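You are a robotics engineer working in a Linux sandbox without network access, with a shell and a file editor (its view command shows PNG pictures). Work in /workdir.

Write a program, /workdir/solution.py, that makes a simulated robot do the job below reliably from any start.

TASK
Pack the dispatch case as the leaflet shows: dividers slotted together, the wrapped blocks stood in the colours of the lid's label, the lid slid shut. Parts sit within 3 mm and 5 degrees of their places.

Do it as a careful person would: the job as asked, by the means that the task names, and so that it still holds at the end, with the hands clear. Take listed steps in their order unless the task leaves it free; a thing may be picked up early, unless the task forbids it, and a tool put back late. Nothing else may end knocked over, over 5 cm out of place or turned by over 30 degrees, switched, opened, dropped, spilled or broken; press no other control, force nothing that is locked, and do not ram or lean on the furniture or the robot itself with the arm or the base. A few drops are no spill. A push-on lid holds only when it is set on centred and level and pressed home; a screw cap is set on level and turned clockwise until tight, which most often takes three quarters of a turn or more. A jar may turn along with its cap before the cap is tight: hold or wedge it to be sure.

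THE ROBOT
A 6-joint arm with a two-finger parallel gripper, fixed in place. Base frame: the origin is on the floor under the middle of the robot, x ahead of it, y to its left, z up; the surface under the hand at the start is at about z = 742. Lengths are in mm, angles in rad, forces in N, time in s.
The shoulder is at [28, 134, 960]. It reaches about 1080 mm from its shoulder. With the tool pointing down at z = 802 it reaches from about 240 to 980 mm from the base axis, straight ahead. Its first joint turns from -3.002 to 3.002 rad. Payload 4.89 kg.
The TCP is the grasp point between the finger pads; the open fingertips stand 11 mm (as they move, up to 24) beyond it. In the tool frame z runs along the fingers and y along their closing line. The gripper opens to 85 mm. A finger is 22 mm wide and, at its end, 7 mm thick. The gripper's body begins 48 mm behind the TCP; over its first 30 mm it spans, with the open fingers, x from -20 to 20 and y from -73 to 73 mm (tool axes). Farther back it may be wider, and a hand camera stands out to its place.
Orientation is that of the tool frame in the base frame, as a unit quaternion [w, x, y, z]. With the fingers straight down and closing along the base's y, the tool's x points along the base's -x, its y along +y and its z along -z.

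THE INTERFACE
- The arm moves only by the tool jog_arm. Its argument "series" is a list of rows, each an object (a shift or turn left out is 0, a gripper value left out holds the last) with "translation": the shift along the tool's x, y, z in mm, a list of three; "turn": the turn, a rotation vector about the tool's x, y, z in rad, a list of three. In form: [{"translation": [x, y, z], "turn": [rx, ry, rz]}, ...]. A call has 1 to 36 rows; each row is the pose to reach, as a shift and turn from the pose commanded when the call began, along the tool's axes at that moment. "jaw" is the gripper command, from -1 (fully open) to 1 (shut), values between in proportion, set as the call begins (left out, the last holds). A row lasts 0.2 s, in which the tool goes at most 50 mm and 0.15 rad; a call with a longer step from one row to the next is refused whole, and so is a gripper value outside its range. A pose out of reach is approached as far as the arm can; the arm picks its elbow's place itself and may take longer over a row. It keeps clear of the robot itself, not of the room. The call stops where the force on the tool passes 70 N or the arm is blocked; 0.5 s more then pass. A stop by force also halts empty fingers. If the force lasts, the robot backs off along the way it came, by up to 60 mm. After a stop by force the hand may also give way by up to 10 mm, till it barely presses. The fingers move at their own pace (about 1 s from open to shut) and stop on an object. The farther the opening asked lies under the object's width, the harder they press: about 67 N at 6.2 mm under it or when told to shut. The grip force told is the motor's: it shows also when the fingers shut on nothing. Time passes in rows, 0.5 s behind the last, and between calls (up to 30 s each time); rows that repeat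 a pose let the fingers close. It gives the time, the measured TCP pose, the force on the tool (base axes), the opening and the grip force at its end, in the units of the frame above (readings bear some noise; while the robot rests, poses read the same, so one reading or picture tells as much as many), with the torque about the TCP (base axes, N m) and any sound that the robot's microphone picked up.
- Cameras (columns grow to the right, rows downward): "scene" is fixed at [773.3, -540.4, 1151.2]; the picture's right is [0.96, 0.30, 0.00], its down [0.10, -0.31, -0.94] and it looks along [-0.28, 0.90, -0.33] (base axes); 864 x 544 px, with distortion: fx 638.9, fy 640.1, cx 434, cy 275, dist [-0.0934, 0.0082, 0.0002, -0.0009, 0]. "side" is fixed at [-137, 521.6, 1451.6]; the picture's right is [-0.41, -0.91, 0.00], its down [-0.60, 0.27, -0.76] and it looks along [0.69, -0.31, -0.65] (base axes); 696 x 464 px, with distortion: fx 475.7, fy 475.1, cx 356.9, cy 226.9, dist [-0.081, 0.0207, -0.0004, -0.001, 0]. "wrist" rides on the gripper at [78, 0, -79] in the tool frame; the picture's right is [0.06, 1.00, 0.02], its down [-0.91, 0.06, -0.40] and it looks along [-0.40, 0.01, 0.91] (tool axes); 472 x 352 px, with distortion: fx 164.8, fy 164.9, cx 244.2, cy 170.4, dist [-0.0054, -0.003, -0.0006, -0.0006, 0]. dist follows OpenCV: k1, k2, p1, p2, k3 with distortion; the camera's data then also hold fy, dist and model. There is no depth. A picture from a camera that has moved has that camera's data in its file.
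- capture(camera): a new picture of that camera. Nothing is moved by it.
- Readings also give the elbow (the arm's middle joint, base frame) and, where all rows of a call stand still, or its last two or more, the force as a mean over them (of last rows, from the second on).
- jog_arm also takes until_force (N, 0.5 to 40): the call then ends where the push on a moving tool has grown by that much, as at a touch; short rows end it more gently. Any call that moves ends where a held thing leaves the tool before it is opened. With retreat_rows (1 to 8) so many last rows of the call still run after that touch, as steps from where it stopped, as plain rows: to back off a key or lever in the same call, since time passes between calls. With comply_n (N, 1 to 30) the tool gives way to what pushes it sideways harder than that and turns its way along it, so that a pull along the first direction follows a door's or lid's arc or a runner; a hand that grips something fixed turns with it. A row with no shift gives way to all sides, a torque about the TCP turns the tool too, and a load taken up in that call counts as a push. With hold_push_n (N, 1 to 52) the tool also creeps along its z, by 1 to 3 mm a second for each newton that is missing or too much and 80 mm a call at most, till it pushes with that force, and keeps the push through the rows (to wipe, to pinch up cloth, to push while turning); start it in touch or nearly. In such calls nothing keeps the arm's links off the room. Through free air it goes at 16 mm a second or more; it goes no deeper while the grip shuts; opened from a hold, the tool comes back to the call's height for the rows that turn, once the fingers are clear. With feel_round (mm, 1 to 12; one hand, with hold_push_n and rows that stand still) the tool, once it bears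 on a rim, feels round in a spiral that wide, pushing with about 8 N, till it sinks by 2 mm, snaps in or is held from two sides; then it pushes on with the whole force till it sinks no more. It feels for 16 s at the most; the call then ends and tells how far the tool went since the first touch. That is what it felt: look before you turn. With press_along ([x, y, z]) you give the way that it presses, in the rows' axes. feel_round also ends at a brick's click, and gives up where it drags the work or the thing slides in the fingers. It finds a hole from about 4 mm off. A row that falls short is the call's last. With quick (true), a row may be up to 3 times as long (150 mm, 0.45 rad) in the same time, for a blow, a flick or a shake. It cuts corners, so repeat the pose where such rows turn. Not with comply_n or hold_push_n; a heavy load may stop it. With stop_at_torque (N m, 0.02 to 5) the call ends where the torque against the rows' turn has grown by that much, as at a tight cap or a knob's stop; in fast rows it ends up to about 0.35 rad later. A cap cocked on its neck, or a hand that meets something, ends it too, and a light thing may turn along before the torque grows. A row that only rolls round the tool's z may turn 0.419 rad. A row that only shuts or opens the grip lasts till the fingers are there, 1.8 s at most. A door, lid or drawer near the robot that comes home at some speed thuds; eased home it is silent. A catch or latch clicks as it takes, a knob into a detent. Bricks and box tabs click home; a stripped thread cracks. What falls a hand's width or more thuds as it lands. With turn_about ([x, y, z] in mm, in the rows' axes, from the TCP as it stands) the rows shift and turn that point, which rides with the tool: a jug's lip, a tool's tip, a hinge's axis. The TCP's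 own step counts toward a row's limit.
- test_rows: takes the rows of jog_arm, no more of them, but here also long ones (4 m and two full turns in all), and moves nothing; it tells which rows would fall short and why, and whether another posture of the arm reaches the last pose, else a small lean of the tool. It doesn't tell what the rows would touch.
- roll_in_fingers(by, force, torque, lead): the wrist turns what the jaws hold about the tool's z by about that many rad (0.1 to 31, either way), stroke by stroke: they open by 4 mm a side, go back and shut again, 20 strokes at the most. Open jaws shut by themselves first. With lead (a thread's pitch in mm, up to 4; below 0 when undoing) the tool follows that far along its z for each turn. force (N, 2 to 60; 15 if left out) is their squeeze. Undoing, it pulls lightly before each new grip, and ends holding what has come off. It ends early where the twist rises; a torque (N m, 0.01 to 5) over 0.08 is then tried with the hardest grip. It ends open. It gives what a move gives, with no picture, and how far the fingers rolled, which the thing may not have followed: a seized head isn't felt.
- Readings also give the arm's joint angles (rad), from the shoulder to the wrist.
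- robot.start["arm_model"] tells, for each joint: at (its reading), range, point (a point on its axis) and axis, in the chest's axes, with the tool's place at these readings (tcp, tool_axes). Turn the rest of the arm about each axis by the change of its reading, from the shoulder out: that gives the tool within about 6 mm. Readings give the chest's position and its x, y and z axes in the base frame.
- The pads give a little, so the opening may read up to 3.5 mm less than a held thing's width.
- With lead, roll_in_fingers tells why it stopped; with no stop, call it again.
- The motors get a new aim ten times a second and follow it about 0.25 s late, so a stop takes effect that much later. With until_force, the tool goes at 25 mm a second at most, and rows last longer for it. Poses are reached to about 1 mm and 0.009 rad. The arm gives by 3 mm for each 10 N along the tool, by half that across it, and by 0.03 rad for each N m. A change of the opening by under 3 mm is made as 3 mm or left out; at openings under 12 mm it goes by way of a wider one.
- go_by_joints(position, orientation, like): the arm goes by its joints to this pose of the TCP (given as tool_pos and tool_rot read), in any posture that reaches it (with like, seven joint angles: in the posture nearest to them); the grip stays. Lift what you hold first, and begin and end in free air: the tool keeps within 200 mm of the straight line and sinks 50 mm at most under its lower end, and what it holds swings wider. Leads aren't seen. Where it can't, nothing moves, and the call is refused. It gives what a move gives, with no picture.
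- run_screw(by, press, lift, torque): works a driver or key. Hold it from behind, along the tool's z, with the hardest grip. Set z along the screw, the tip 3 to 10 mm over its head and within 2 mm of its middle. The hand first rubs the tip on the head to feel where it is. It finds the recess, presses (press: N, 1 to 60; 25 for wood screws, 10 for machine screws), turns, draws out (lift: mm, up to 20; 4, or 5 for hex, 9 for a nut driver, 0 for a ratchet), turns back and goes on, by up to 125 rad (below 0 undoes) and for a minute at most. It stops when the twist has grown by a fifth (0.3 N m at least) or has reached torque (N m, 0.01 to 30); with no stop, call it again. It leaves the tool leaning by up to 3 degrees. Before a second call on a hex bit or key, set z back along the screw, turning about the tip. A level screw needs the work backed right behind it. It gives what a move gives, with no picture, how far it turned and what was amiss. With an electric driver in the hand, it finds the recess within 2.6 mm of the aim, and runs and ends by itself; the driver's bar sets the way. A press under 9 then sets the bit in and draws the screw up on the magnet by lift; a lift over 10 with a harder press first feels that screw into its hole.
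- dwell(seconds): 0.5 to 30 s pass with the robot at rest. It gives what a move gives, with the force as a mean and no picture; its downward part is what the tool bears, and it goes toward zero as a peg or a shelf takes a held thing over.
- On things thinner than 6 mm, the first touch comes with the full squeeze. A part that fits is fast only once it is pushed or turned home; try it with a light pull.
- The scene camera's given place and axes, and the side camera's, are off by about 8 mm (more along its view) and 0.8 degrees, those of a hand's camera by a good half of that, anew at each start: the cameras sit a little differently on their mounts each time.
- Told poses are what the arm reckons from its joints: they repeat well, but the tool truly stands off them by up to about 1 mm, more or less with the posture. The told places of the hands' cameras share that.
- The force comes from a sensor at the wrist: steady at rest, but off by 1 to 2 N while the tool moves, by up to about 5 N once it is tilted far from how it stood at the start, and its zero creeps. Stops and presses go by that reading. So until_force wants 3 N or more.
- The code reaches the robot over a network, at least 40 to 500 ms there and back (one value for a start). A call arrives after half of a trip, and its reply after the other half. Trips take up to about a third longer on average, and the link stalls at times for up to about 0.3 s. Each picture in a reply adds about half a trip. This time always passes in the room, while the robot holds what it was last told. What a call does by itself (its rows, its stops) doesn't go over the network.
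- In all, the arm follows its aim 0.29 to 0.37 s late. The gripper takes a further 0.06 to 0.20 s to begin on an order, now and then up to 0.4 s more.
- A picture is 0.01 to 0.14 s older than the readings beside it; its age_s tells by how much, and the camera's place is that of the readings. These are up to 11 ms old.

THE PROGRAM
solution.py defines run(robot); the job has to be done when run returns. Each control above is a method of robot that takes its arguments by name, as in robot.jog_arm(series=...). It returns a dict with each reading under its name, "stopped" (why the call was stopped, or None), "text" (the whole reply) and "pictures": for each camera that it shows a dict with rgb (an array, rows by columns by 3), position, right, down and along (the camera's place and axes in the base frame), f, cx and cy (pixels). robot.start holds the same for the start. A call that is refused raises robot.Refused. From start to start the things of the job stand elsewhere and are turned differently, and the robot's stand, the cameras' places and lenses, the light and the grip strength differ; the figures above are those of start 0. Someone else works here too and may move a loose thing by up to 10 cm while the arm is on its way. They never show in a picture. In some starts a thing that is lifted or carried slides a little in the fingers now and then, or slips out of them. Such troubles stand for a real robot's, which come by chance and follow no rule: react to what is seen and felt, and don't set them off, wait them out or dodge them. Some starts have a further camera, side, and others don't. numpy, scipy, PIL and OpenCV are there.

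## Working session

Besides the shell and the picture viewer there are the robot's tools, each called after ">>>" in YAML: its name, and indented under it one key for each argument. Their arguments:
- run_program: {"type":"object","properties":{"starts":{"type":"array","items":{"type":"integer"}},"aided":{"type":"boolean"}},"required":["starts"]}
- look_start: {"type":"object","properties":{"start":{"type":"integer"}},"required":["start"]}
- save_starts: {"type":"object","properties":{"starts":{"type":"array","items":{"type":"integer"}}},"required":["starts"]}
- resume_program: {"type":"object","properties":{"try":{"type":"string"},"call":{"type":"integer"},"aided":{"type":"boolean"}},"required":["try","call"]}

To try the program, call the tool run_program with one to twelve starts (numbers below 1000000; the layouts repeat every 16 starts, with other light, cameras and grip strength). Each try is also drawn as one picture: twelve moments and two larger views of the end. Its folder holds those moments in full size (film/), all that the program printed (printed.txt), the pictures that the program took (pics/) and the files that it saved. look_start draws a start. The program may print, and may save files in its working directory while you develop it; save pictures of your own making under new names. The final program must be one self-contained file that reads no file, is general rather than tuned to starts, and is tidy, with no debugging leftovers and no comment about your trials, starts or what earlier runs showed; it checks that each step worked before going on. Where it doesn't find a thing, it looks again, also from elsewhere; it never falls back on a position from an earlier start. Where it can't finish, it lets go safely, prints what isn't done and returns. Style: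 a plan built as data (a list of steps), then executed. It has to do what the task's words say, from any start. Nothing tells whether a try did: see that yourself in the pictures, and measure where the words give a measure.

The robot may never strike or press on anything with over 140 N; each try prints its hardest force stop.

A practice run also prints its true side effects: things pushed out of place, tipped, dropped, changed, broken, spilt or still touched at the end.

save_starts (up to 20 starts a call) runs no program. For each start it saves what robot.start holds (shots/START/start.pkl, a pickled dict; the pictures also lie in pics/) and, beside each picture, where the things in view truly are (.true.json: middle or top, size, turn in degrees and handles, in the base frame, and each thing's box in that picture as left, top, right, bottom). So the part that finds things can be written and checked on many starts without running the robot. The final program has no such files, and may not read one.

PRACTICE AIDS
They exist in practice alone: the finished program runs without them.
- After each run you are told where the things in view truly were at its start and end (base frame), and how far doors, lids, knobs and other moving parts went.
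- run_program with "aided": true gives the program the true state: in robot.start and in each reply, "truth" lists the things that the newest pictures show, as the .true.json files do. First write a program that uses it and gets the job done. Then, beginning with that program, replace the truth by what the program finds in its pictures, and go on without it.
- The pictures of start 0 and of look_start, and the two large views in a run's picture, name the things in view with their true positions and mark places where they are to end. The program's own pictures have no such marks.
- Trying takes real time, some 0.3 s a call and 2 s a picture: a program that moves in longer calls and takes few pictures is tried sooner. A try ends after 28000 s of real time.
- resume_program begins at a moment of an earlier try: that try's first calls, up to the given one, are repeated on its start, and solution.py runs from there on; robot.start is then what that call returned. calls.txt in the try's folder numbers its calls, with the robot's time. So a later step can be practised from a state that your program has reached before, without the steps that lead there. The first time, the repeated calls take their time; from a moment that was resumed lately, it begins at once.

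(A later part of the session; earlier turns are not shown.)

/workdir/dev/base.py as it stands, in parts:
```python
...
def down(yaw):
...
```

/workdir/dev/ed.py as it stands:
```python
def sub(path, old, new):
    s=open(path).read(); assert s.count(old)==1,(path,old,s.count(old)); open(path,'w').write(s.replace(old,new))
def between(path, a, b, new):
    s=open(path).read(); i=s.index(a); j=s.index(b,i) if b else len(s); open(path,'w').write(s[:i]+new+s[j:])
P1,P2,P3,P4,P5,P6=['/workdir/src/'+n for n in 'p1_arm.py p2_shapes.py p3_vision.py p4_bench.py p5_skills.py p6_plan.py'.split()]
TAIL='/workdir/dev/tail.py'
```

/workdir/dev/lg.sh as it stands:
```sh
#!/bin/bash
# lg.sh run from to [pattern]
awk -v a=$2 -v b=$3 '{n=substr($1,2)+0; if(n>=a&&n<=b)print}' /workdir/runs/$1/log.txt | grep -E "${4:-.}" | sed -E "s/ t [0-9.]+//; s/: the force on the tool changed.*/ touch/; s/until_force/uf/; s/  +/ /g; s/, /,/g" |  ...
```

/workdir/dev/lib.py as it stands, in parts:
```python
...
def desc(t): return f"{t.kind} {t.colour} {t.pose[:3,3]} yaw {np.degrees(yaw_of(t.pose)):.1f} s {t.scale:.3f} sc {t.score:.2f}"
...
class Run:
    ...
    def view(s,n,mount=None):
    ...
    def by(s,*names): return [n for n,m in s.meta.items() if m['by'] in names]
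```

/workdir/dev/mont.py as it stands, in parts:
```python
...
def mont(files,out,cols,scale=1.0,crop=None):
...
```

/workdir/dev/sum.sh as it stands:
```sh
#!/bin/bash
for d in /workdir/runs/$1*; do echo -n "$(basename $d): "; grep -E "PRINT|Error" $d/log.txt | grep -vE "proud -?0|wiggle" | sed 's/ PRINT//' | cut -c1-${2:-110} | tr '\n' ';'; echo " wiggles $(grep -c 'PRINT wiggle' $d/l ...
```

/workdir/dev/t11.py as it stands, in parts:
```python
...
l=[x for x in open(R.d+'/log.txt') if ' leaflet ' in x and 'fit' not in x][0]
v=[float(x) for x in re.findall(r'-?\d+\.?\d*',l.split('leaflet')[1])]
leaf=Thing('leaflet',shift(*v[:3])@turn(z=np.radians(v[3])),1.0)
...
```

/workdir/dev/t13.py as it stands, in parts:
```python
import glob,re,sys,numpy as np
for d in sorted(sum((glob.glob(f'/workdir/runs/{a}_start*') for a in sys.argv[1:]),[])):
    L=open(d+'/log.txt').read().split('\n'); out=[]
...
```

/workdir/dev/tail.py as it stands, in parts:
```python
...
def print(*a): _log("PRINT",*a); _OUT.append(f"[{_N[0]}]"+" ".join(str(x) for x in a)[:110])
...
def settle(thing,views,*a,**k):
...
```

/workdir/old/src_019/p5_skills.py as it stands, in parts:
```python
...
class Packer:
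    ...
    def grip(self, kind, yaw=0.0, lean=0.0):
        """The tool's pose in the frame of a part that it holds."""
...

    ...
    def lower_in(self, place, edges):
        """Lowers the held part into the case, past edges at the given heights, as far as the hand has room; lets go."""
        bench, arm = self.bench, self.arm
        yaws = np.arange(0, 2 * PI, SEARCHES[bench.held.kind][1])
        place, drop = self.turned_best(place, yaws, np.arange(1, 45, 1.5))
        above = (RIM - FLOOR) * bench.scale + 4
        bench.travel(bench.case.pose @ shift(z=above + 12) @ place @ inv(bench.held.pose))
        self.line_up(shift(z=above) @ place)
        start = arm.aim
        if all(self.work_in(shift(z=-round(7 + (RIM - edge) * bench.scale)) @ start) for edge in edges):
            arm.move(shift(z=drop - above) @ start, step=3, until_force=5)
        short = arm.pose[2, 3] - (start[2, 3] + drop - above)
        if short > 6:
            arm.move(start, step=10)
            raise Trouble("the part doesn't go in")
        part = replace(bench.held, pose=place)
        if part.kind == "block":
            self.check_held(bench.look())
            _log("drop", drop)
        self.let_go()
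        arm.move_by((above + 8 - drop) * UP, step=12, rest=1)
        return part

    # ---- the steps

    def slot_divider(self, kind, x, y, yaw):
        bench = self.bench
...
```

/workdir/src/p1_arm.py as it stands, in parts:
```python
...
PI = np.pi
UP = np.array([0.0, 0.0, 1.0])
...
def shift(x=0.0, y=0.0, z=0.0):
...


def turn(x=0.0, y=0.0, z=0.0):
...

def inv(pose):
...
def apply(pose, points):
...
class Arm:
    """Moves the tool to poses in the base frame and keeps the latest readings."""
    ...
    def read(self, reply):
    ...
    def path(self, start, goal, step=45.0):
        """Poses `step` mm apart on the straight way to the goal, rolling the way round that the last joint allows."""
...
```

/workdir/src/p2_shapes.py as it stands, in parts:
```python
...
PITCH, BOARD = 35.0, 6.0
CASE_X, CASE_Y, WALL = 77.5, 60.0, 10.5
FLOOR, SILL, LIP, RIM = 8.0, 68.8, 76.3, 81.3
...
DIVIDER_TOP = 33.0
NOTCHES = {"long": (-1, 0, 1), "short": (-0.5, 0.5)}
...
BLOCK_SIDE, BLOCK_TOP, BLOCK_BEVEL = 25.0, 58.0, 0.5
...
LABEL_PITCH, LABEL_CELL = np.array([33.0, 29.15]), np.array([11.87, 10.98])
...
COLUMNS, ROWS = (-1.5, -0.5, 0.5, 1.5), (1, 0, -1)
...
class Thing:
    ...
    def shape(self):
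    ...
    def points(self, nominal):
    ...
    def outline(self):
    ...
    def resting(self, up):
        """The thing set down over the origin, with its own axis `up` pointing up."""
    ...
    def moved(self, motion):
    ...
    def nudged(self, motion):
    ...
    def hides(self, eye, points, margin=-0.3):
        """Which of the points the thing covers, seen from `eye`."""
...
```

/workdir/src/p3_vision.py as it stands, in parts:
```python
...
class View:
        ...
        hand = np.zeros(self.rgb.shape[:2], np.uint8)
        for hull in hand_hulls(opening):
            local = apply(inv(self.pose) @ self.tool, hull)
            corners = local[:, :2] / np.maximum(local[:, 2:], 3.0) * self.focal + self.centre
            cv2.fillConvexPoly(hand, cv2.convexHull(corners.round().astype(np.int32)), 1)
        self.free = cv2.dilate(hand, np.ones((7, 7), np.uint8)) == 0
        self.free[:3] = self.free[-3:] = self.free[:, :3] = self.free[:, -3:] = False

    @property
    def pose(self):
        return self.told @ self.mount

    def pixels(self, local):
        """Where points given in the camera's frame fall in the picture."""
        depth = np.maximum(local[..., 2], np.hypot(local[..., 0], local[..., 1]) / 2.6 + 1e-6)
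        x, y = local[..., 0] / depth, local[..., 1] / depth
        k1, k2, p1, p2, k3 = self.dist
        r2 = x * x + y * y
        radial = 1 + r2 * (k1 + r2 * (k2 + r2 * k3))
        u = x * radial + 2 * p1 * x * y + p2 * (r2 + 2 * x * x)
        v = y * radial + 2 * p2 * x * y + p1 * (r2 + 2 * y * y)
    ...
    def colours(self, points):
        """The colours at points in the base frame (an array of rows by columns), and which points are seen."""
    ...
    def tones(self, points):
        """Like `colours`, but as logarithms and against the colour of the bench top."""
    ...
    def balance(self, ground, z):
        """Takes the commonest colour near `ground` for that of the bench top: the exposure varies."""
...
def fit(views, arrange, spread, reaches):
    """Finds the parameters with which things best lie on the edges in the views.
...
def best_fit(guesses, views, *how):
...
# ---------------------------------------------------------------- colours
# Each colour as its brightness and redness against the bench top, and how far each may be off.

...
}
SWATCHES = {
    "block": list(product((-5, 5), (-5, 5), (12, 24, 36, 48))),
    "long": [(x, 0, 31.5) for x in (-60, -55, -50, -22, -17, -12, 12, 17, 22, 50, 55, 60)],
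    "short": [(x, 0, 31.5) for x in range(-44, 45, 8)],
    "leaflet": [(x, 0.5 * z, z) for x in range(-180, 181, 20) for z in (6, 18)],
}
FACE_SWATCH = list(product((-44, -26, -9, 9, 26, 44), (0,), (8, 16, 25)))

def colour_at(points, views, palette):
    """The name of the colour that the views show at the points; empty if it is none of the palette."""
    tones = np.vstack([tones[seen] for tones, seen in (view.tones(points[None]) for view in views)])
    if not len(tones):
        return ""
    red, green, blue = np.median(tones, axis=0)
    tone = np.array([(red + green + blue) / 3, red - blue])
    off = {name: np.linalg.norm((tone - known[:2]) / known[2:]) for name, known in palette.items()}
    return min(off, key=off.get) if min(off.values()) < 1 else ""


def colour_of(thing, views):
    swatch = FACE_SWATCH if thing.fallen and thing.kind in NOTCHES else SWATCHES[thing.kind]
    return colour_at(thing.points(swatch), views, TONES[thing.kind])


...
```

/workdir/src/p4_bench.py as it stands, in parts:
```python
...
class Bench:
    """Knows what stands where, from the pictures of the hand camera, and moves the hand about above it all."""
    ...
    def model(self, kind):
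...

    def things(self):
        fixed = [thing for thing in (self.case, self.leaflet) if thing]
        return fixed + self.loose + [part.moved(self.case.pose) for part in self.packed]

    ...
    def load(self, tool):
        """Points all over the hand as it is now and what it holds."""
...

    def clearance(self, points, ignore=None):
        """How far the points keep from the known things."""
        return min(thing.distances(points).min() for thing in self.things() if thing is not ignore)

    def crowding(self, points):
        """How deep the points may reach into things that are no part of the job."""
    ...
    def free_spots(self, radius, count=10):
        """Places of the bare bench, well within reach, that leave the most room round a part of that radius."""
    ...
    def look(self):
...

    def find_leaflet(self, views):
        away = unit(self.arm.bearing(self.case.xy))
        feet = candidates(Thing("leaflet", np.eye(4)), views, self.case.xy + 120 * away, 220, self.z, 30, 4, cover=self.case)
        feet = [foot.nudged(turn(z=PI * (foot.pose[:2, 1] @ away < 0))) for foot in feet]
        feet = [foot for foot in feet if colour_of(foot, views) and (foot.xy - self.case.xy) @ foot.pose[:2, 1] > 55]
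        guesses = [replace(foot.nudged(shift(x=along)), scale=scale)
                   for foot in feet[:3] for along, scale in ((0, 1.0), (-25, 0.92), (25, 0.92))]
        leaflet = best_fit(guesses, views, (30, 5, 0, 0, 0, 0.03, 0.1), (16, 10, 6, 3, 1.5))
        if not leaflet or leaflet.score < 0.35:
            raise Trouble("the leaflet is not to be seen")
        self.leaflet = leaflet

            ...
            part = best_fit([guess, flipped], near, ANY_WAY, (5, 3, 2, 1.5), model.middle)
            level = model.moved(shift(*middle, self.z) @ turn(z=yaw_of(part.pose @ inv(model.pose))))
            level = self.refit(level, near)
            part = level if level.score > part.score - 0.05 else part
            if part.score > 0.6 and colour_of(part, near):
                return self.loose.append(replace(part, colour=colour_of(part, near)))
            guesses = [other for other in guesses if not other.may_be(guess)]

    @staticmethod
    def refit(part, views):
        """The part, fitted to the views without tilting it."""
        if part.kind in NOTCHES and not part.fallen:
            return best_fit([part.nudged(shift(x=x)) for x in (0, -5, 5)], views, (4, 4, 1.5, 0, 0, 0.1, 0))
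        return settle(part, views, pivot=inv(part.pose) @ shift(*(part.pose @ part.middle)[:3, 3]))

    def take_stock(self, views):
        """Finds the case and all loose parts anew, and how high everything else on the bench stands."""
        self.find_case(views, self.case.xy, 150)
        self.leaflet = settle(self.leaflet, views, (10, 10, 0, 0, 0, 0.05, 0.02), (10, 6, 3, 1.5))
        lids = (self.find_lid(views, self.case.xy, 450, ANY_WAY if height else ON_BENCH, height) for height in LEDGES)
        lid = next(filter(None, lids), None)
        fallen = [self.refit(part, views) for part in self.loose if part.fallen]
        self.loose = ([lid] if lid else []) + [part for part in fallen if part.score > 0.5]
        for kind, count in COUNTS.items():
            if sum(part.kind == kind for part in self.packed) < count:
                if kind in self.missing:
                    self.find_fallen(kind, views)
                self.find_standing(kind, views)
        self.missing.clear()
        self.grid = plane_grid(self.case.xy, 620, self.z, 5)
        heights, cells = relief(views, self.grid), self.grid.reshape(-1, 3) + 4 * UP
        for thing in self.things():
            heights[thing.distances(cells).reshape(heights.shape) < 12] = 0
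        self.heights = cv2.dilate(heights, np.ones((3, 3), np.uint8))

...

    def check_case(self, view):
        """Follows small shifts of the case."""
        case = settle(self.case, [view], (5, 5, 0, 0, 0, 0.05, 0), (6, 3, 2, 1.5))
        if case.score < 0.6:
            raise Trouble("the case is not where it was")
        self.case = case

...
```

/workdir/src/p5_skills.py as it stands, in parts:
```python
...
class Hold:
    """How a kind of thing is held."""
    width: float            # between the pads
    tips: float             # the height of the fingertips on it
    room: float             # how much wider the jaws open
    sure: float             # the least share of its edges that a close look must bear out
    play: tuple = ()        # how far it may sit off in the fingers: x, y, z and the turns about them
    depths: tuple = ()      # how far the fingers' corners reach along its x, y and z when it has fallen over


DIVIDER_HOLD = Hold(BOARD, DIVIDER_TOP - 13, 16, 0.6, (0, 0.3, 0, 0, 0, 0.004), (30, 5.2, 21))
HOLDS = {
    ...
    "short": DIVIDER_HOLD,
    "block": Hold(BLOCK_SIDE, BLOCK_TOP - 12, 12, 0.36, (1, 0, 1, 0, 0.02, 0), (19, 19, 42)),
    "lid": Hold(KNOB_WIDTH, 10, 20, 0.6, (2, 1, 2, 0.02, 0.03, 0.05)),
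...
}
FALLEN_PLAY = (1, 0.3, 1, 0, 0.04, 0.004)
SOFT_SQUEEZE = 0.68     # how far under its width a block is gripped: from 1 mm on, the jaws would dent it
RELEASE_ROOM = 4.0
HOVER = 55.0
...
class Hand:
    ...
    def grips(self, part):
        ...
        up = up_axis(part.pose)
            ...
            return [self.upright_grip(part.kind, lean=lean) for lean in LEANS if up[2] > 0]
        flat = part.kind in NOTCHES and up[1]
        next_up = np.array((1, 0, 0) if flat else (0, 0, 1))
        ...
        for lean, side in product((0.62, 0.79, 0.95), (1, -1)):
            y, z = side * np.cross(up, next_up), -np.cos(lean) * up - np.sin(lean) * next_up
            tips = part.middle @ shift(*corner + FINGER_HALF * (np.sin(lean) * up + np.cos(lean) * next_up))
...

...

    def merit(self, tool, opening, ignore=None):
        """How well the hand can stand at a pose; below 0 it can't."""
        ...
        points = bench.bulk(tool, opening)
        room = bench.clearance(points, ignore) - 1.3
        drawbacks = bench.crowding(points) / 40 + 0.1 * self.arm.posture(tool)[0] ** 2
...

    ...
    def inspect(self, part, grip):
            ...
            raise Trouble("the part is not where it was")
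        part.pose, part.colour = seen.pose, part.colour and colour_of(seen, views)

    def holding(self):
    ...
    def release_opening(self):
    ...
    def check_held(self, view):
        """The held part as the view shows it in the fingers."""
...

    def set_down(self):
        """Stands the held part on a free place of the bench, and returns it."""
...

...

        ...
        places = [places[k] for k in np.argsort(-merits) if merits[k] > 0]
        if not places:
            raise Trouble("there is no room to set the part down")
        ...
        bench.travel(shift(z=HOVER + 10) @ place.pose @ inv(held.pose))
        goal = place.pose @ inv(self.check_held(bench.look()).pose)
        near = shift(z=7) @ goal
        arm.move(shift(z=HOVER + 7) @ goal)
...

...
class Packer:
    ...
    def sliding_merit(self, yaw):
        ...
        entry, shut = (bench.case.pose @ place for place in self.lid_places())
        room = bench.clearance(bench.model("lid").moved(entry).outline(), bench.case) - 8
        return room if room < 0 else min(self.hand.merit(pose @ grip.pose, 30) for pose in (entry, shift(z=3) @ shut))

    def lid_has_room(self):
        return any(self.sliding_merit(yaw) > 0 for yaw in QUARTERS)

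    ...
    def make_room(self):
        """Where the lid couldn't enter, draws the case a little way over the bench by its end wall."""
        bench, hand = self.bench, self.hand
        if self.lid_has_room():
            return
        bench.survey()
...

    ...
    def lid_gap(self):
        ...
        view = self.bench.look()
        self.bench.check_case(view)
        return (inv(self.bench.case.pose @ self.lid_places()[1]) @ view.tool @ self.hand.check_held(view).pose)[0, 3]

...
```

View /workdir/dev/a.png

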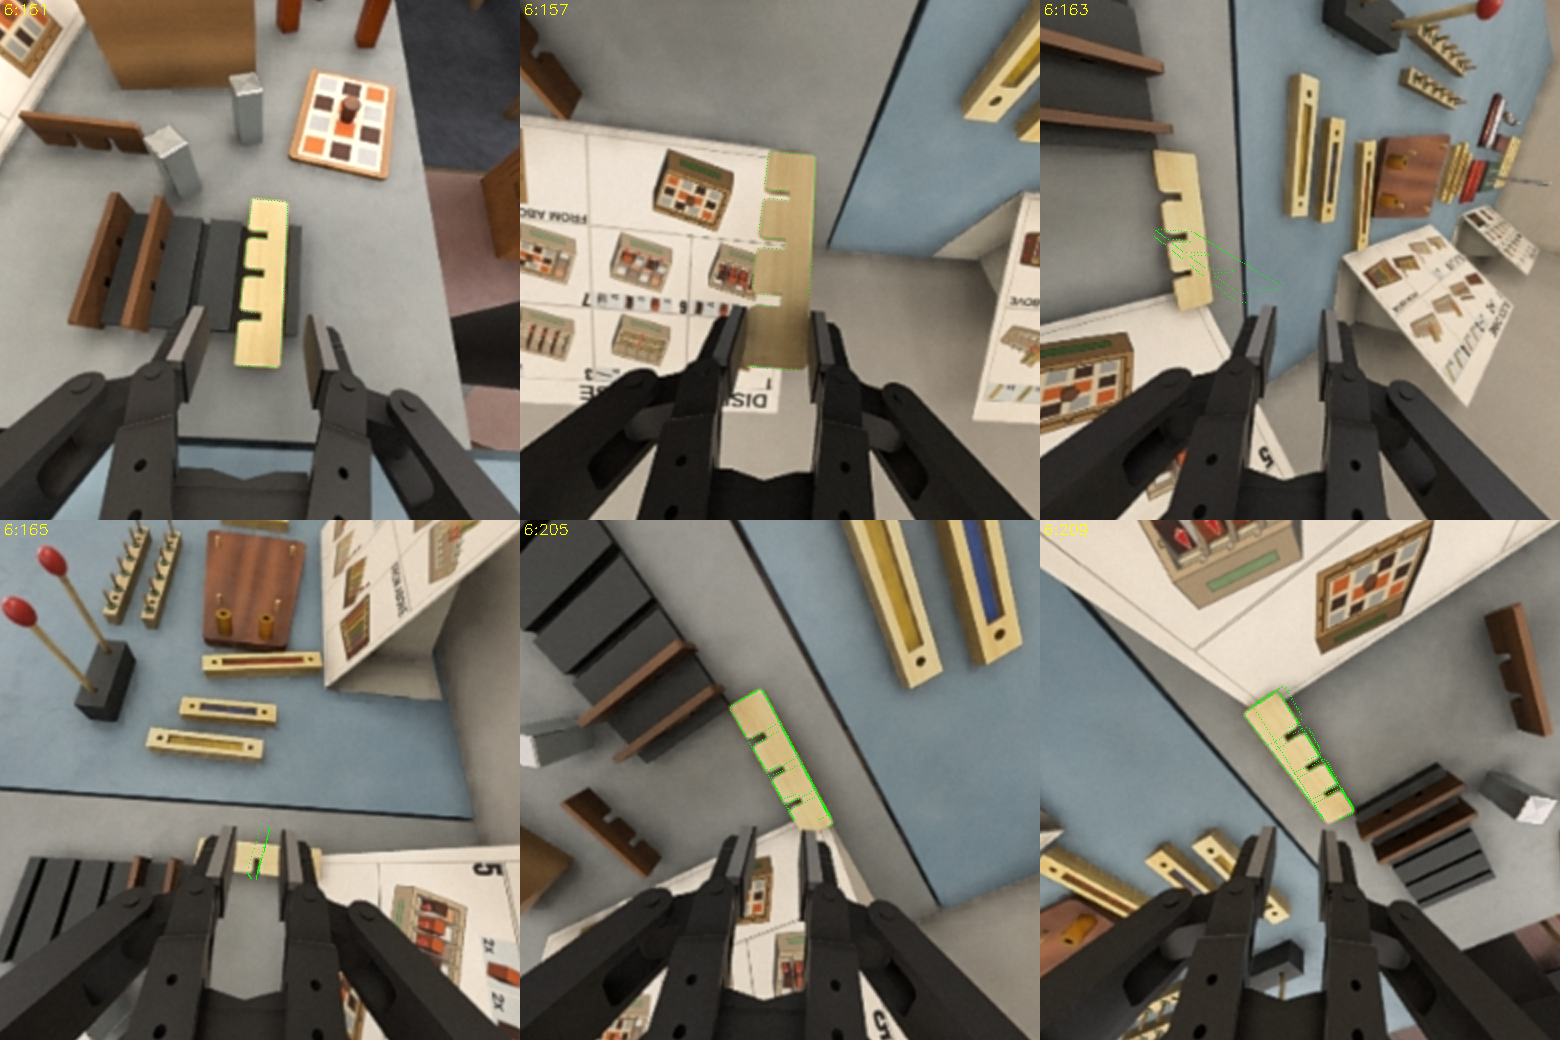

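```bash
cd /workdir && dev/lg.sh 022_start8 618 652 'seen|fit|error|gap|lid|PRINT' 150 | head -40; dev/lg.sh 022_start35 30 40 '\]      block' 100;  dev/lg.sh 022_start35 375 392 'fit|seen|PRINT' 120; dev/lg.sh 022_start35 742 800 'inspect|seen|PRINT|\]      block' 120
```

```text
[618] fit check_case case [574.82 198.84 734.47] -78.3 d [ 0.42 -0.07 0. ] [0. 0. 2.] sc 0.83
[618] fit check_held lid [606.89 44.59 836.48] -78.3 d [-0.34 0.48 0.16] [39. 12. -8.] sc 0.86
[618] error [ 0.04 1.11 30.5 ] [37.72 -4.89 0.32]
[620] fit check_case case [574.95 198.91 734.47] -78.3 d [-0.03 0.14 0. ] [0. 0. 1.] sc 0.75
[620] fit check_held lid [606.86 45.13 806.61] -78.3 d [-0.36 0.48 0.17] [40. 12. -7.] sc 0.86
[620] error [-0.39 0.23 0.62] [ 6.6 -6.86 -0.04]
[622] enter_lid 1467 9 {'uf': 4} [605.2,57.5,838.0] F [0.2,1.1,0.4] T [-0.16,-0.01,0.0] op 21.1 97.6 
[623] fit check_case case [575.1 199.06 734.47] -78.3 d [-0.12 0.19 0. ] [ 0. 0. -0.] sc 0.84
[623] fit check_held lid [604.46 56.27 805.39] -78.3 d [-0.35 0.48 0.16] [41. 12. -7.] sc 0.89
[624] fit check_case case [575.1 199.1 734.47] -78.3 d [-0.03 0. 0. ] [0. 0. 0.] sc 0.83
[624] fit check_held lid [604.46 56.27 805.4 ] -78.3 d [-0.35 0.48 0.17] [40. 13. -8.] sc 0.89
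[624] lid gap 140.87466435944916
[625] slide_lid 1491 11 {'uf': 5} [594.2,106.5,838.2] F [0.9,0.6,0.7] T [-0.1,0.05,0.0] op 21.1 97.6 
[626] fit check_case case [575.18 198.88 734.47] -78.3 d [0.22 0.04 0. ] [ 0. 0. -0.] sc 0.79
[626] fit check_held lid [593.65 105.23 805.54] -78.3 d [-0.37 0.49 0.17] [38. 14. -7.] sc 0.88
[626] lid gap 90.51440261296334
[627] slide_lid 1491 11 {'uf': 5} [583.8,155.8,838.0] F [1.2,1.2,0.9] T [-0.25,0.02,-0.02] op 21.1 97.9 
[628] fit check_case case [574.82 198.66 734.47] -78.3 d [ 0.15 -0.4 0. ] [ 0. 0. -0.] sc 0.58
[630] slide_lid 1494 4 [583.6,155.9,877.7] F [-0.4,1.2,0.1] T [-0.19,-0.07,0.01] op 28.7 0.1 
[630] PRINT slide the lid shut: the case is not where it was
[649] lid [582.92 154.63 805.51] 101.7 1.0 0.92
[651] fit check_case case [575.02 199.05 734.47] -78.4 d [-0.22 0.15 0. ] [0. 0. 2.] sc 0.88
[651] fit lid_is_shut lid [575.25 192.34 805.94] -78.3 d [ 1.68 -1.13 -0.06] [-5. 3. 0.] sc 0.46
[651] PRINT lid [ 1.7 -1.1 -0.1] 0.46
[651] ===== slide the lid shut
[32] block dark [578.01 755.05 746.86] 19.4 1.0 0.49
[32] block dark [740.49 745.1 746.86] 47.8 1.0 0.46
[32] block copper [596.44 664.18 746.86] 63.1 1.0 0.45
[32] block copper [721.31 543.43 746.86] 80.6 1.0 0.44
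[32] block copper [605.41 840.68 746.86] 18.6 1.0 0.44
[32] block silver [593.5 594.16 746.86] 52.3 1.0 0.42
[32] block silver [519.94 611.73 746.86] -3.9 1.0 0.4
[32] block dark [644.92 631.41 746.86] 65.9 1.0 0.4
[32] block dark [460.24 545.2 746.86] -5.0 1.0 0.4
[32] block dark [602.19 518.32 746.86] 7.5 1.0 0.4
[32] block silver [537.15 561.39 746.86] 41.8 1.0 0.38
[32] block silver [480.35 841.79 746.86] 52.2 1.0 0.22
[377] fit check_held block copper [320.91 749.59 836.63] -158.2 d [ 0.29 -0. 1.04] [-0. -5. -0.] sc 0.65
[383] fit check_held block copper [322.64 750.25 766.35] -158.2 d [-2.02 0. 0.28] [-0. 23. 0.] sc 0.63
[386] fit check_case case [337.7 755.88 747.33] 22.0 d [ 0. -0.05 0. ] [0. 0. 0.] sc 0.88
[386] fit block_is_in block copper [320.2 748.85 755.56] 21.6 d [-0.87 0.04 0. ] [ 0. 0. -8.] sc 0.62
[390] fit inspect block copper [604.82 840.44 747.33] -163.0 d [0.63 0.04 0. ] [ 0. 0. -29.] sc 0.8
[390] seen block [0.63 0.04 0. ] 0.8
[390] PRINT stand block 3 of row 2: no such part is to be seen
[748] PRINT stand block 4 of row 3: no such part is to be seen
[793] block dark [602.24 518.56 747.33] 6.7 1.0 0.39
[799] PRINT stand block 4 of row 3: no such part is to be seen
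```

```bash
cd /workdir/dev && cat > col.py <<'E'
from lib import *
import re
# collect colour samples: survey (first 9-view sweep) and hover pairs
data=[]
for d in sorted(sum((glob.glob(f'/workdir/runs/{a}_start*') for a in sys.argv[1:]),[])):
    R=Run(os.path.basename(d)); L=open(d+'/log.txt').read().split('\n')
    tr=[(l.split()[2],np.array(eval(l[l.index('[',3):l.index(']',5)+1]))) for l in L if l.startswith('[0] TRUTH') and 'block' in l]
    i=[k for k,l in enumerate(L) if 'STOCK' in l][0]; n0=int(L[i][1:L[i].index(']')]); sc=float(L[i].split('scale')[1].split()[0]); B=[]
    for l in L[i+1:i+40]:
        w=l.split()
        if not re.match(r'\[\d+\]      ',l): break
        v=[float(x) for x in re.findall(r'-?\d+\.?\d*',l.split(']',1)[1])]
        B.append(Thing(w[1],shift(*v[:3])@turn(z=np.radians(v[3])),sc,v[-1],w[2]))
    case=B[0]; B=[b for b in B if b.kind=='block'][:12]
    for b in B:
        t=[c for c,p in tr if np.linalg.norm(p[:2]-b.xy)<8]; b.colour=t[0] if t else ('silver' if b.colour=='silver' else 'copper')
    V=[R.view(n) for n in sorted(R.meta) if n<=n0][-9:]
    def samples(b,views,others):
        out=[]
        P=b.points(list(product((-6,0,6),(-6,0,6),(8,16,24,32,40,48,54))))
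        for v in views:
            t,s=v.tones(P[None]); s=s[0]; eye=v.pose[:3,3]; hid=np.zeros(len(P),bool)
            for o in others:
                if np.linalg.norm(o.xy-b.xy)>15: hid|=o.hides(eye,P,1.0)
            out.append((v.colours(P[None])[0][0][s],hid[s],v.ground))
        return out
    for b in B: data.append((os.path.basename(d),'survey',b.colour,b.xy,samples(b,V,B+[case])))
    hs=R.by('take','inspect'); left=list(B)
    for a,c in zip(hs,hs[1:]):
        if c-a>3: continue
        va,vc=R.view(a),R.view(c); tip=apply(vc.tool,(0,0,24))
        b=min(left,key=lambda b:np.linalg.norm(b.xy-tip[:2]),default=None)
        if b and np.linalg.norm(b.xy-tip[:2])<8:
            data.append((os.path.basename(d),'hover',b.colour,b.xy,samples(b,[va,vc],left+[case]))); left.remove(b)
pickle.dump(data,open('col.pkl','wb')); print(len(data))
E
python3 col.py 018 019 022; cat > colplot.py <<'E'
from lib import *
data=pickle.load(open('col.pkl','rb'))
def feats(s,mode):
    T=np.vstack([(np.log(c+10)-g)[~h if mode else slice(None)] for c,h,g in s])
    if mode<2:
        r,g,b=np.median(T,0); return (r+g+b)/3,r-b
    if mode==2:
        r,g,b=np.median(T,0); return r,(g-b)*2
    C=np.exp(T); return np.log(np.percentile(C[:,0],70)),np.percentile(C[:,0]-C[:,2],70)*2
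ims=[]
for mode in range(4):
    im=np.full((480,480,3),255,'u1')
    for k in np.arange(-3,3.1,.5):
        cv2.line(im,(int(340+k*150),0),(int(340+k*150),480),(220,)*3 if k else (150,)*3); cv2.line(im,(0,int(420-k*150)),(480,int(420-k*150)),(220,)*3 if k else (150,)*3)
    for run,kind,col,xy,s in data:
        x,y=feats(s,mode); cv2.circle(im,(int(340+x*150),int(420-y*150)),3,{'copper':(0,120,255),'dark':(0,0,0),'silver':(200,100,100)}[col],-1 if kind=='hover' else 1)
    ims.append(im)
mont(ims,'a.png',2)
E
python3 colplot.py
```

```text
306
```

View /workdir/dev/a.png

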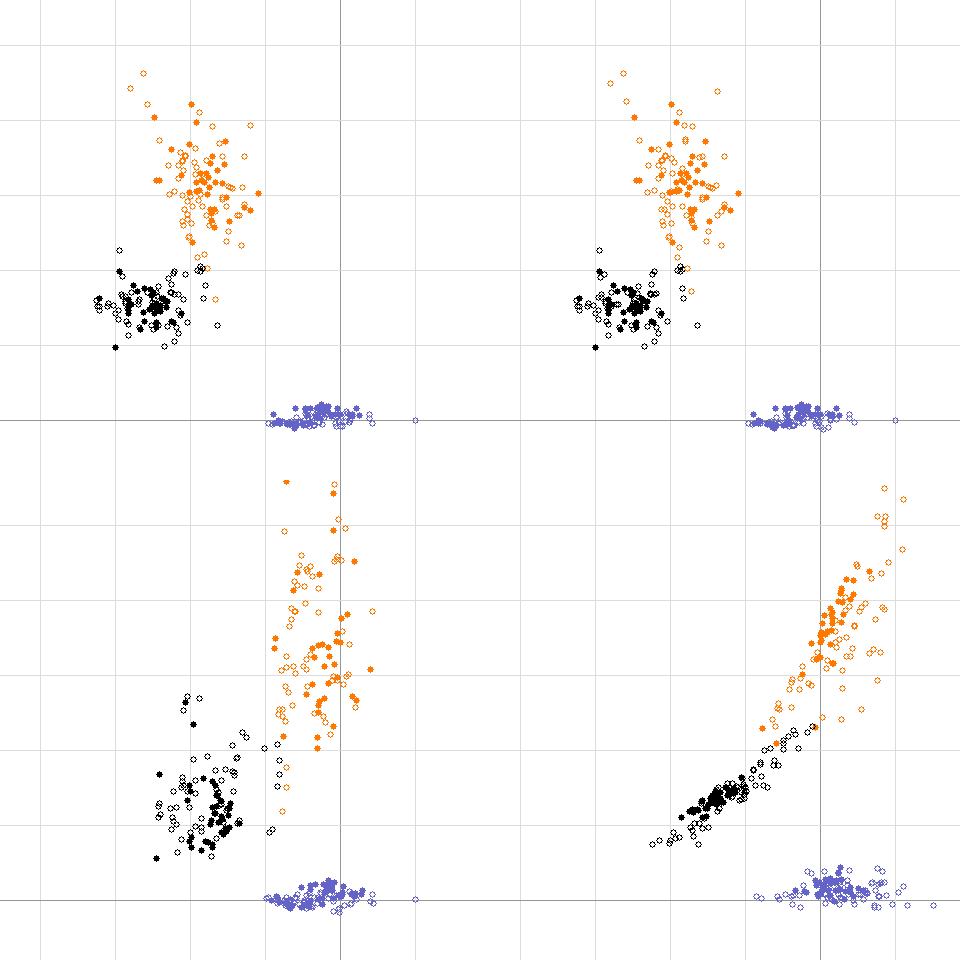

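```bash
cd /workdir/dev && cat > colplot.py <<'E'
from lib import *
data=pickle.load(open('col.pkl','rb'))
def feats(s,mode):
    T=np.vstack([(np.log(c+10)-g) for c,h,g in s]); r,g,b=T.T; R,G,B=np.exp(T).T
    if mode==0: return np.median(r),np.median(r-b)
    if mode==1: return np.median(r),np.percentile(r-b,75)
    if mode==2: return np.percentile(r,25),np.percentile(r-b,75)
    return np.percentile(r,12),np.percentile(r-b,85)
ims=[]
for mode in range(4):
    im=np.full((480,480,3),255,'u1')
    for k in np.arange(-3,3.1,.5):
        cv2.line(im,(int(340+k*150),0),(int(340+k*150),480),(220,)*3 if k else (150,)*3); cv2.line(im,(0,int(420-k*150)),(480,int(420-k*150)),(220,)*3 if k else (150,)*3)
    F={}
    for run,kind,col,xy,s in data:
        x,y=feats(s,mode); F.setdefault(col,[]).append((x,y)); cv2.circle(im,(int(340+x*150),int(420-y*150)),3,{'copper':(0,120,255),'dark':(0,0,0),'silver':(200,100,100)}[col],-1 if kind=='hover' else 1)
    ims.append(im)
    c,d=np.array(F['copper']),np.array(F['dark'])
    print(mode,c.mean(0),d.mean(0),np.mean(F['silver'],0),[(w,round((c@(w,1)).min(),2),round((d@(w,1)).max(),2)) for w in (0,.5,1,1.5)])
mont(ims,'a.png',2)
E
python3 colplot.py
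```

```text
0 [-0.17  1.59] [-0.86  0.92] [-0.15 -0.  ] [(0, np.float64(1.01), np.float64(1.19)), (0.5, np.float64(0.91), np.float64(0.91)), (1, np.float64(0.72), np.float64(0.71)), (1.5, np.float64(0.53), np.float64(0.5))]
1 [-0.17  1.94] [-0.86  1.08] [-0.15  0.04] [(0, np.float64(1.31), np.float64(1.37)), (0.5, np.float64(1.12), np.float64(1.06)), (1, np.float64(0.93), np.float64(0.86)), (1.5, np.float64(0.74), np.float64(0.65))]
2 [-0.38  1.94] [-1.06  1.08] [-0.35  0.04] [(0, np.float64(1.31), np.float64(1.37)), (0.5, np.float64(1.08), np.float64(0.99)), (1, np.float64(0.86), np.float64(0.62)), (1.5, np.float64(0.63), np.float64(0.24))]
3 [-0.47  2.07] [-1.14  1.14] [-0.42  0.06] [(0, np.float64(1.38), np.float64(1.47)), (0.5, np.float64(1.13), np.float64(1.07)), (1, np.float64(0.88), np.float64(0.68)), (1.5, np.float64(0.63), np.float64(0.28))]
```

View /workdir/dev/a.png

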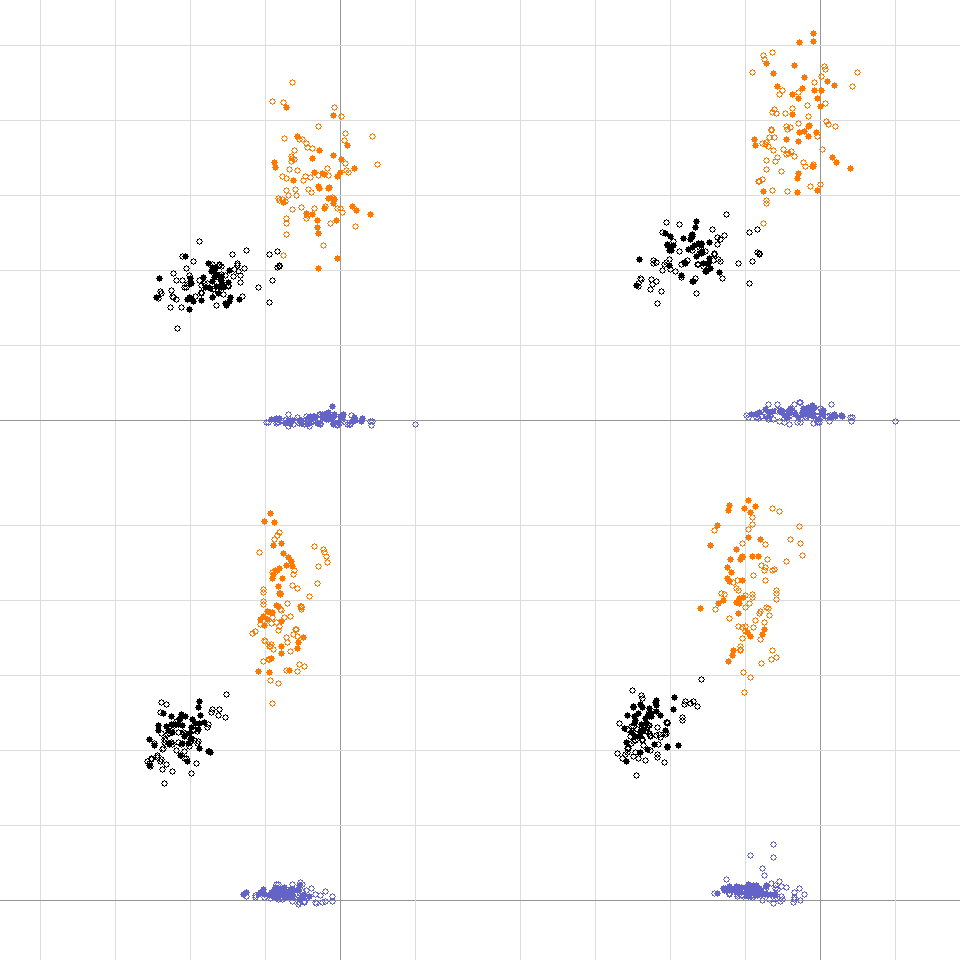

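```bash
cd /workdir/dev && cat > col2.py <<'E'
from lib import *
import re,collections
F=collections.defaultdict(list)
def tone(P,views):
    T=np.vstack([t[s] for t,s in (v.tones(P[None]) for v in views)]); return np.median(T[:,0]),np.median(T[:,0]-T[:,2])
for d in sorted(sum((glob.glob(f'/workdir/runs/{a}_start*') for a in sys.argv[1:]),[])):
    R=Run(os.path.basename(d)); L=open(d+'/log.txt').read().split('\n')
    i=[k for k,l in enumerate(L) if 'STOCK' in l][0]; n0=int(L[i][1:L[i].index(']')]); sc=float(L[i].split('scale')[1].split()[0]); B=[]
    for l in L[i+1:i+40]:
        w=l.split()
        if not re.match(r'\[\d+\]      ',l): break
        v=[float(x) for x in re.findall(r'-?\d+\.?\d*',l.split(']',1)[1])]
        B.append(Thing(w[1],shift(*v[:3])@turn(z=np.radians(v[3])),sc,v[-1],w[2]))
    mount=R.meta[min(n for n in R.meta if n>n0)]['mount']
    V=[R.view(n,mount) for n in sorted(R.meta) if n<=n0]; g=R.meta[max(R.meta)]['ground']
    for v in V: v.balance(g,B[0].pose[2,3])
    lid=[b for b in B if b.kind=='lid'][0]
    for (row,column),c in zip(product(ROWS,COLUMNS),'csdsdccdsdsc'):
        x, y = LABEL_PITCH * (column, row)
        F['label '+c].append(tone(lid.points([(x + np.sign(x) * a, y + b, BOARD) for a in (3, 7) for b in (-5, 0, 5)]),V[-16:-11]))
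    for k,n in (('long',2),('short',3),('leaflet',1)):
        for b in [b for b in B if b.kind==k][:n]: F[k].append(tone(b.points(SWATCHES[k]),V[-9:] if k!='leaflet' else V[-16:-9]))
    for k,n in (('long',2),('short',3)):
        for b in [b for b in B if b.kind==k][:n]: F[k+' face'].append(tone(b.points(FACE_SWATCH),V[-9:]))
for k,v in F.items(): print(k,len(v),np.min(v,0),np.mean(v,0),np.max(v,0))
E
python3 col2.py 018 019 022; python3 - <<'E'
import pickle
s=pickle.load(open('/workdir/shots/0/start.pkl','rb')); print(s['arm_model']['range'],s['arm_model']['at'])
E
```

```text
label c 64 [0.17 0.68] [0.39 1.2 ] [0.69 1.58]
label s 64 [ 0.04 -0.04] [ 0.26 -0.  ] [0.5  0.02]
label d 64 [-0.7   0.32] [-0.45  0.39] [-0.22  0.49]
long 32 [0.25 0.12] [0.5  0.31] [0.77 0.45]
short 47 [-0.32  0.38] [-0.05  0.5 ] [0.29 0.67]
leaflet 16 [0.15 0.06] [0.32 0.12] [0.52 0.28]
long face 32 [-0.33  0.31] [-0.03  0.43] [0.34 0.53]
short face 47 [-1.01  0.38] [-0.42  0.53] [0.12 0.72]
[[-2.96706, 2.96706], [-1.65806, 1.95477], [0.0, 0.0], [0.03491, 2.86234], [-1.15192, 4.76475], [-2.96706, 2.96706], [-3.05433, 3.05433]] [0.23283, -0.28013, 0.0, 2.03785, 1.75667, 1.56992, 0.23492]
```

```bash
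cd /workdir/dev && python3 - <<'E'
from ed import *
between(P3,'# Each colour as its brightness','SWATCHES = {','''# Each colour as its red and its red over blue, both against the bench top, and how far each may be off.

TONES = {
    "label": {"copper": (0.4, 1.15, 0.9, 0.9), "silver": (0.26, 0.0, 0.8, 0.5), "dark": (-0.45, 0.39, 0.7, 0.6)},
    "block": {"copper": (-0.38, 1.85, 0.7, 1.13), "silver": (-0.3, 0.04, 0.8, 0.45), "dark": (-1.02, 1.08, 0.7, 1.13)},
    "long": {"cream": (0.5, 0.3, 0.55, 0.4)},
    "short": {"brown": (-0.1, 0.52, 0.75, 0.35)},
    "leaflet": {"white": (0.5, 0.1, 0.42, 0.4)},
}
''')
between(P3,'def colour_at(','    off = {name','''def colour_at(points, views, palette, glare=0):
    """The name of the colour that the views show at the points; empty if it is none of the palette.

    Up to `glare` percent of the points may look paler than they are.
    """
    red, _, blue = np.vstack([tones[seen] for tones, seen in (view.tones(points[None]) for view in views)]).T
    if not len(red):
        return ""
    tone = np.array([np.percentile(red, 50 - glare / 2), np.percentile(red - blue, 50 + glare / 2)])
''')
sub(P3,'views, TONES[thing.kind])','views, TONES[thing.kind], 50 if thing.kind == "block" else 0)')
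sub(P3,'list(product((-5, 5), (-5, 5), (12, 24, 36, 48)))','list(product((-6, 0, 6), (-6, 0, 6), range(9, 55, 9)))')
sub(P4,'''    def clearance(self, points, ignore=None):''','''    def clearance(self, points, *ignored):''')
sub(P4,'if thing is not ignore)','if thing not in ignored)')
between(P4,'        feet = [foot for foot in feet if colour_of','        if not leaflet or','''        feet = [foot for foot in feet if (foot.xy - self.case.xy) @ foot.pose[:2, 1] > 55]
        feet = [foot for foot in feet if colour_of(foot, views)][:3] + feet[:12:3]
        fits = [settle(replace(foot.nudged(shift(x=along)), scale=scale), views, (30, 5, 0, 0, 0, 0.03, 0.1), (16, 10, 6, 3, 1.5))
                for foot in feet for along, scale in ((0, 1.0), (-25, 0.92), (25, 0.92))]
        leaflet = max(fits, key=lambda fit: fit.score + 0.15 * bool(colour_of(fit, views)), default=None)
''')
sub(P5,'def merit(self, tool, opening, ignore=None):','def merit(self, tool, opening, *ignored):')
sub(P5,'bench.clearance(points, ignore)','bench.clearance(points, *ignored)')
sub(P5,'''    depths: tuple = ()      # how far the fingers' corners reach along its x, y and z when it has fallen over
''','')
sub(P5,', (30, 5.2, 21))',')'); sub(P5,', (19, 19, 42))',')')
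between(P5,'        flat = part.kind in NOTCHES and up[1]','            y, z = side','''        if part.kind == "block":
            next_up, width, depths = UP, BLOCK_SIDE * part.scale, (19, 42)
        elif up[1]:
            next_up, width, depths = np.eye(3)[0], DIVIDER_TOP * part.scale, (5.2, 30)
        else:
            next_up, width, depths = UP, BOARD * part.scale, (18, 24)
        corner = (up + next_up) * np.ptp(part.shape.boxes[0], axis=0) / 2 * part.scale - depths @ np.array([up, next_up])
        grips = []
        for lean, side in product((0.45, 0.62, 0.79, 0.95), (1, -1)):
''')
between(P5,'    def set_down(self):','        if not places:','''    def places(self, model):
        """Where a part may be set down. A divider would hardly stand on its end, so it is leant against the case."""
        bench = self.bench
        if not model.fallen:
            spots = bench.free_spots(np.linalg.norm(model.outline()[:, :2], axis=1).max())
            return [model.moved(shift(*spot) @ turn(z=yaw)) for spot in spots for yaw in np.arange(8) * PI / 4]
        out = RIM * np.tan(PROP_ANGLE) + BOARD / 2 + 2
        feet = [turn(z=yaw) @ shift(along, (across + out) * bench.scale, 0.4) @ turn(x=PROP_ANGLE)
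                for yaw, across, half in ((PI, CASE_Y, CASE_X), (PI / 2, CASE_X, CASE_Y), (0, CASE_Y, CASE_X))
                for along in np.linspace(22 - half, half - 22, 5)]
        return [model.moved(bench.case.pose @ foot @ turn(z=flip)) for foot in feet for flip in (0, PI)]

    def set_down(self):
        """Stands the held part on a free place of the bench, and returns it."""
        bench, arm, held = self.bench, self.arm, self.bench.held

        def merit(place):
            room = bench.clearance(place.outline(), place.fallen and bench.case) - 10
            hand = self.merit(place.pose @ inv(held.pose), self.release_opening() + 6)
            return min(room, hand) / (1 + bench.crowding(place.outline()) / 5)

        places = self.places(held.resting(self.grip.up))
        merits = np.array([merit(place) for place in places]) * np.linspace(1, 0.7, len(places))
        places = [places[k] for k in np.argsort(-merits) if merits[k] > 0]
''')
sub(P5,'''        goal = place.pose @ inv(self.check_held(bench.look()).pose)
''','''        view, before = bench.look(), bench.case.pose
        if place.fallen:
            bench.check_case(view, 0.45)
            place = place.moved(bench.case.pose @ inv(before))
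        goal = place.pose @ inv(self.check_held(view).pose)
''')
sub(P4,'def check_case(self, view):','def check_case(self, view, least=0.6):')
sub(P4,'if case.score < 0.6:','if case.score < least:')
sub(P5,'''        self.bench.check_case(view)
        return (inv''','''        self.bench.check_case(view, 0.35)
        return (inv''')
between(P5,'        room = bench.clearance(bench.model("lid")','    def lid_has_room','''        room = bench.clearance(bench.model("lid").moved(entry).outline(), bench.case, bench.lid) - 8
        if room < 0:
            return room
        return min(self.hand.merit(pose @ grip.pose, 30, bench.lid) for pose in (entry, shift(z=3) @ shut))

''')
sub(P4,'''    def things(self):''','''    @property
    def lid(self):
        return next((part for part in self.loose if part.kind == "lid"), None)

    def things(self):''')
sub(P5,'''        bench, hand = self.bench, self.hand
        lid = next((part for part in bench.loose if part.kind == "lid"), None)
''','''        bench, hand, lid = self.bench, self.hand, self.bench.lid
''')
sub(P5,'''        part.pose, part.colour = seen.pose, part.colour and colour_of(seen, views)
''','''        part.pose = seen.pose
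        if part.kind == "block":
            part.colour = colour_of(seen, views)
''')
sub(P5,'FALLEN_PLAY = (1, 0.3, 1, 0, 0.04, 0.004)\n','FALLEN_PLAY = (1, 0.3, 1, 0, 0.04, 0.004)\nPROP_ANGLE = 0.12\n')
E
cat > t14.py <<'E'
from lib import *
import re
for d in sorted(sum((glob.glob(f'/workdir/runs/{a}_start*') for a in sys.argv[1:]),[])):
    R=Run(os.path.basename(d)); L=open(d+'/log.txt').read().split('\n')
    i=[k for k,l in enumerate(L) if 'STOCK' in l][0]; n0=int(L[i][1:L[i].index(']')])
    ns=[n for n in sorted(R.meta) if n<=n0][-16:-9]; m=R.meta[ns[-1]]
    V=[R.view(n,m['mount']) for n in ns]; case=[c for c in V[-1].covers if c.kind=='case'][0]
    for v in V: v.balance(m['ground'],m['z']); v.covers=[case]
    b=Bench.__new__(Bench); b.case=case; b.z=m['z']; b.arm=Arm.__new__(Arm); b.arm.shoulder=np.array([28,0,960.])
    t=time.time(); b.find_leaflet(V); print(d[-8:],desc(b.leaflet),bool(colour_of(b.leaflet,V)),round(time.time()-t,1),'|',L[i+2][17:])
E
python3 t14.py 018 019 022
```

```text
8_start0 leaflet  [696.46 451.55 741.79] yaw -39.7 s 1.020 sc 0.73 True 3.0 |   [696.42 451.54 743.19] -39.7 1.0 0.74
8_start1 leaflet  [133.43 775.11 745.85] yaw -0.4 s 0.936 sc 0.64 True 3.5 |   [117.12 775.25 748.95] -0.4 1.0 0.64
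8_start4 leaflet  [254.19 762.29 746.43] yaw -1.3 s 0.891 sc 0.71 True 4.2 |   [254.1  762.29 744.02] -1.3 1.0 0.71
8_start7 leaflet  [735.99 482.27 727.68] yaw -39.5 s 0.838 sc 0.66 True 3.5 |   [736.1  482.19 732.64] -39.5 1.0 0.65
_start10 leaflet  [281.63 862.64 733.64] yaw 2.6 s 0.842 sc 0.65 True 3.5 |   [281.63 862.64 737.14] 2.6 1.0 0.65
_start11 leaflet  [675.93 465.94 731.49] yaw -47.0 s 0.747 sc 0.72 True 3.8 |   [684.36 456.95 734.76] -46.9 1.0 0.72
9_start2 leaflet  [192.69 911.5  731.44] yaw 2.2 s 1.007 sc 0.79 True 3.3 |   [192.68 911.51 738.  ] 2.2 1.0 0.79
9_start3 leaflet  [328.46 905.03 747.2 ] yaw -8.0 s 0.733 sc 0.74 True 3.1 |   [352.5  901.64 746.67] -8.0 1.0 0.59
9_start5 leaflet  [445.55 892.66 744.51] yaw 0.6 s 0.983 sc 0.85 True 3.2 |   [445.16 892.64 742.17] 0.6 1.0 0.83
9_start6 leaflet  [140.93 788.7  743.46] yaw -4.3 s 0.903 sc 0.59 True 4.9 |   [132.57 789.26 747.61] -4.2 1.0 0.58
9_start8 leaflet  [722.73 253.46 733.66] yaw -87.2 s 0.863 sc 0.74 True 3.7 |   [722.65 253.58 733.41] -87.2 1.0 0.75
9_start9 leaflet  [215.16 893.85 739.44] yaw -4.5 s 0.926 sc 0.72 True 3.1 |   [215.18 893.85 741.01] -4.5 1.0 0.72
_start35 leaflet  [290.64 912.36 749.71] yaw -8.5 s 0.911 sc 0.81 True 3.3 |   [225.09 920.39 746.86] -8.5 1.0 0.65
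_start37 leaflet  [446.36 890.92 743.77] yaw 0.8 s 0.981 sc 0.79 True 3.4 |   [444.98 889.08 741.96] 0.7 1.0 0.74
2_start6 leaflet  [154.29 787.67 744.03] yaw -4.3 s 0.840 sc 0.59 True 3.3 |   [147.62 783.33 747.31] -2.7 1.0 0.88
2_start8 leaflet  [722.82 253.09 735.3 ] yaw -87.3 s 0.864 sc 0.80 True 3.3 |   [723.5  254.08 733.91] -87.0 1.0 0.8
```

```bash
cd /workdir/dev && python3 - <<'E'
from ed import *
between(P4,'        fits = [settle(replace(foot','        if not leaflet or','''        fits = [self.fit_leaflet(foot, views, (-30, 30), (0.92,)) for foot in feet]
        leaflet = max(fits, key=lambda fit: fit.score + 0.15 * bool(colour_of(fit, views)), default=None)
''')
sub(P4,'''    def find_leaflet(''','''    @staticmethod
    def fit_leaflet(foot, views, shifts, scales):
        guesses = [replace(foot.nudged(shift(x=along)), scale=scale) for along, scale in product(shifts, scales)]
        return best_fit([foot] + guesses, views, (30, 8, 0, 0, 0, 0.04, 0.1), (16, 10, 6, 3, 1.5))

    def find_leaflet(''')
sub(P4,'settle(self.leaflet, views, (10, 10, 0, 0, 0, 0.05, 0.02), (10, 6, 3, 1.5))','self.fit_leaflet(self.leaflet, views, (-70, -35, 0, 35, 70), (0.87, 1.0))')
sub('t14.py',"print(d[-8:],desc(b.leaflet),bool(colour_of(b.leaflet,V)),round(time.time()-t,1),'|',L[i+2][17:])","""m=R.meta[min(n for n in R.meta if n>n0)]; V=[R.view(n,m['mount']) for n in [n for n in sorted(R.meta) if n<=n0][-9:]]; b.leaflet.pose[2,3]=m['z']; l=b.fit_leaflet(b.leaflet,V,(-70, -35, 0, 35, 70), (0.87, 1.0)); print(d[-8:],desc(l),round(time.time()-t,1))""")
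E
python3 t14.py 018 019 022
```

```text
8_start0 leaflet  [697.37 450.65 743.19] yaw -40.0 s 1.018 sc 0.75 5.0
8_start1 leaflet  [115.2  773.89 748.95] yaw -0.0 s 1.004 sc 0.82 5.2
8_start4 leaflet  [253.45 762.2  744.02] yaw -1.6 s 0.888 sc 0.79 4.7
8_start7 leaflet  [705.2  503.61 732.64] yaw -39.8 s 0.988 sc 0.87 5.8
_start10 leaflet  [313.27 860.74 737.14] yaw 2.9 s 0.977 sc 0.83 5.7
_start11 leaflet  [711.94 424.04 734.76] yaw -46.8 s 0.999 sc 0.83 5.8
9_start2 leaflet  [197.55 907.69 738.  ] yaw 1.9 s 0.981 sc 0.76 5.1
9_start3 leaflet  [291.33 908.57 746.67] yaw -8.5 s 0.895 sc 0.77 5.7
9_start5 leaflet  [445.03 889.33 742.17] yaw 0.6 s 0.974 sc 0.76 5.7
9_start6 leaflet  [133.76 784.23 747.61] yaw -2.7 s 0.926 sc 0.91 4.8
9_start8 leaflet  [721.45 292.25 733.41] yaw -87.0 s 1.032 sc 0.86 5.6
9_start9 leaflet  [186.05 895.44 741.01] yaw -5.0 s 0.775 sc 0.82 5.3
_start35 leaflet  [290.84 910.56 746.86] yaw -8.5 s 0.896 sc 0.76 4.8
_start37 leaflet  [444.96 889.08 741.96] yaw 0.7 s 0.971 sc 0.74 6.1
2_start6 leaflet  [133.82 783.97 747.31] yaw -2.7 s 0.926 sc 0.90 5.4
2_start8 leaflet  [721.51 292.32 733.91] yaw -87.0 s 1.033 sc 0.87 7.0
```

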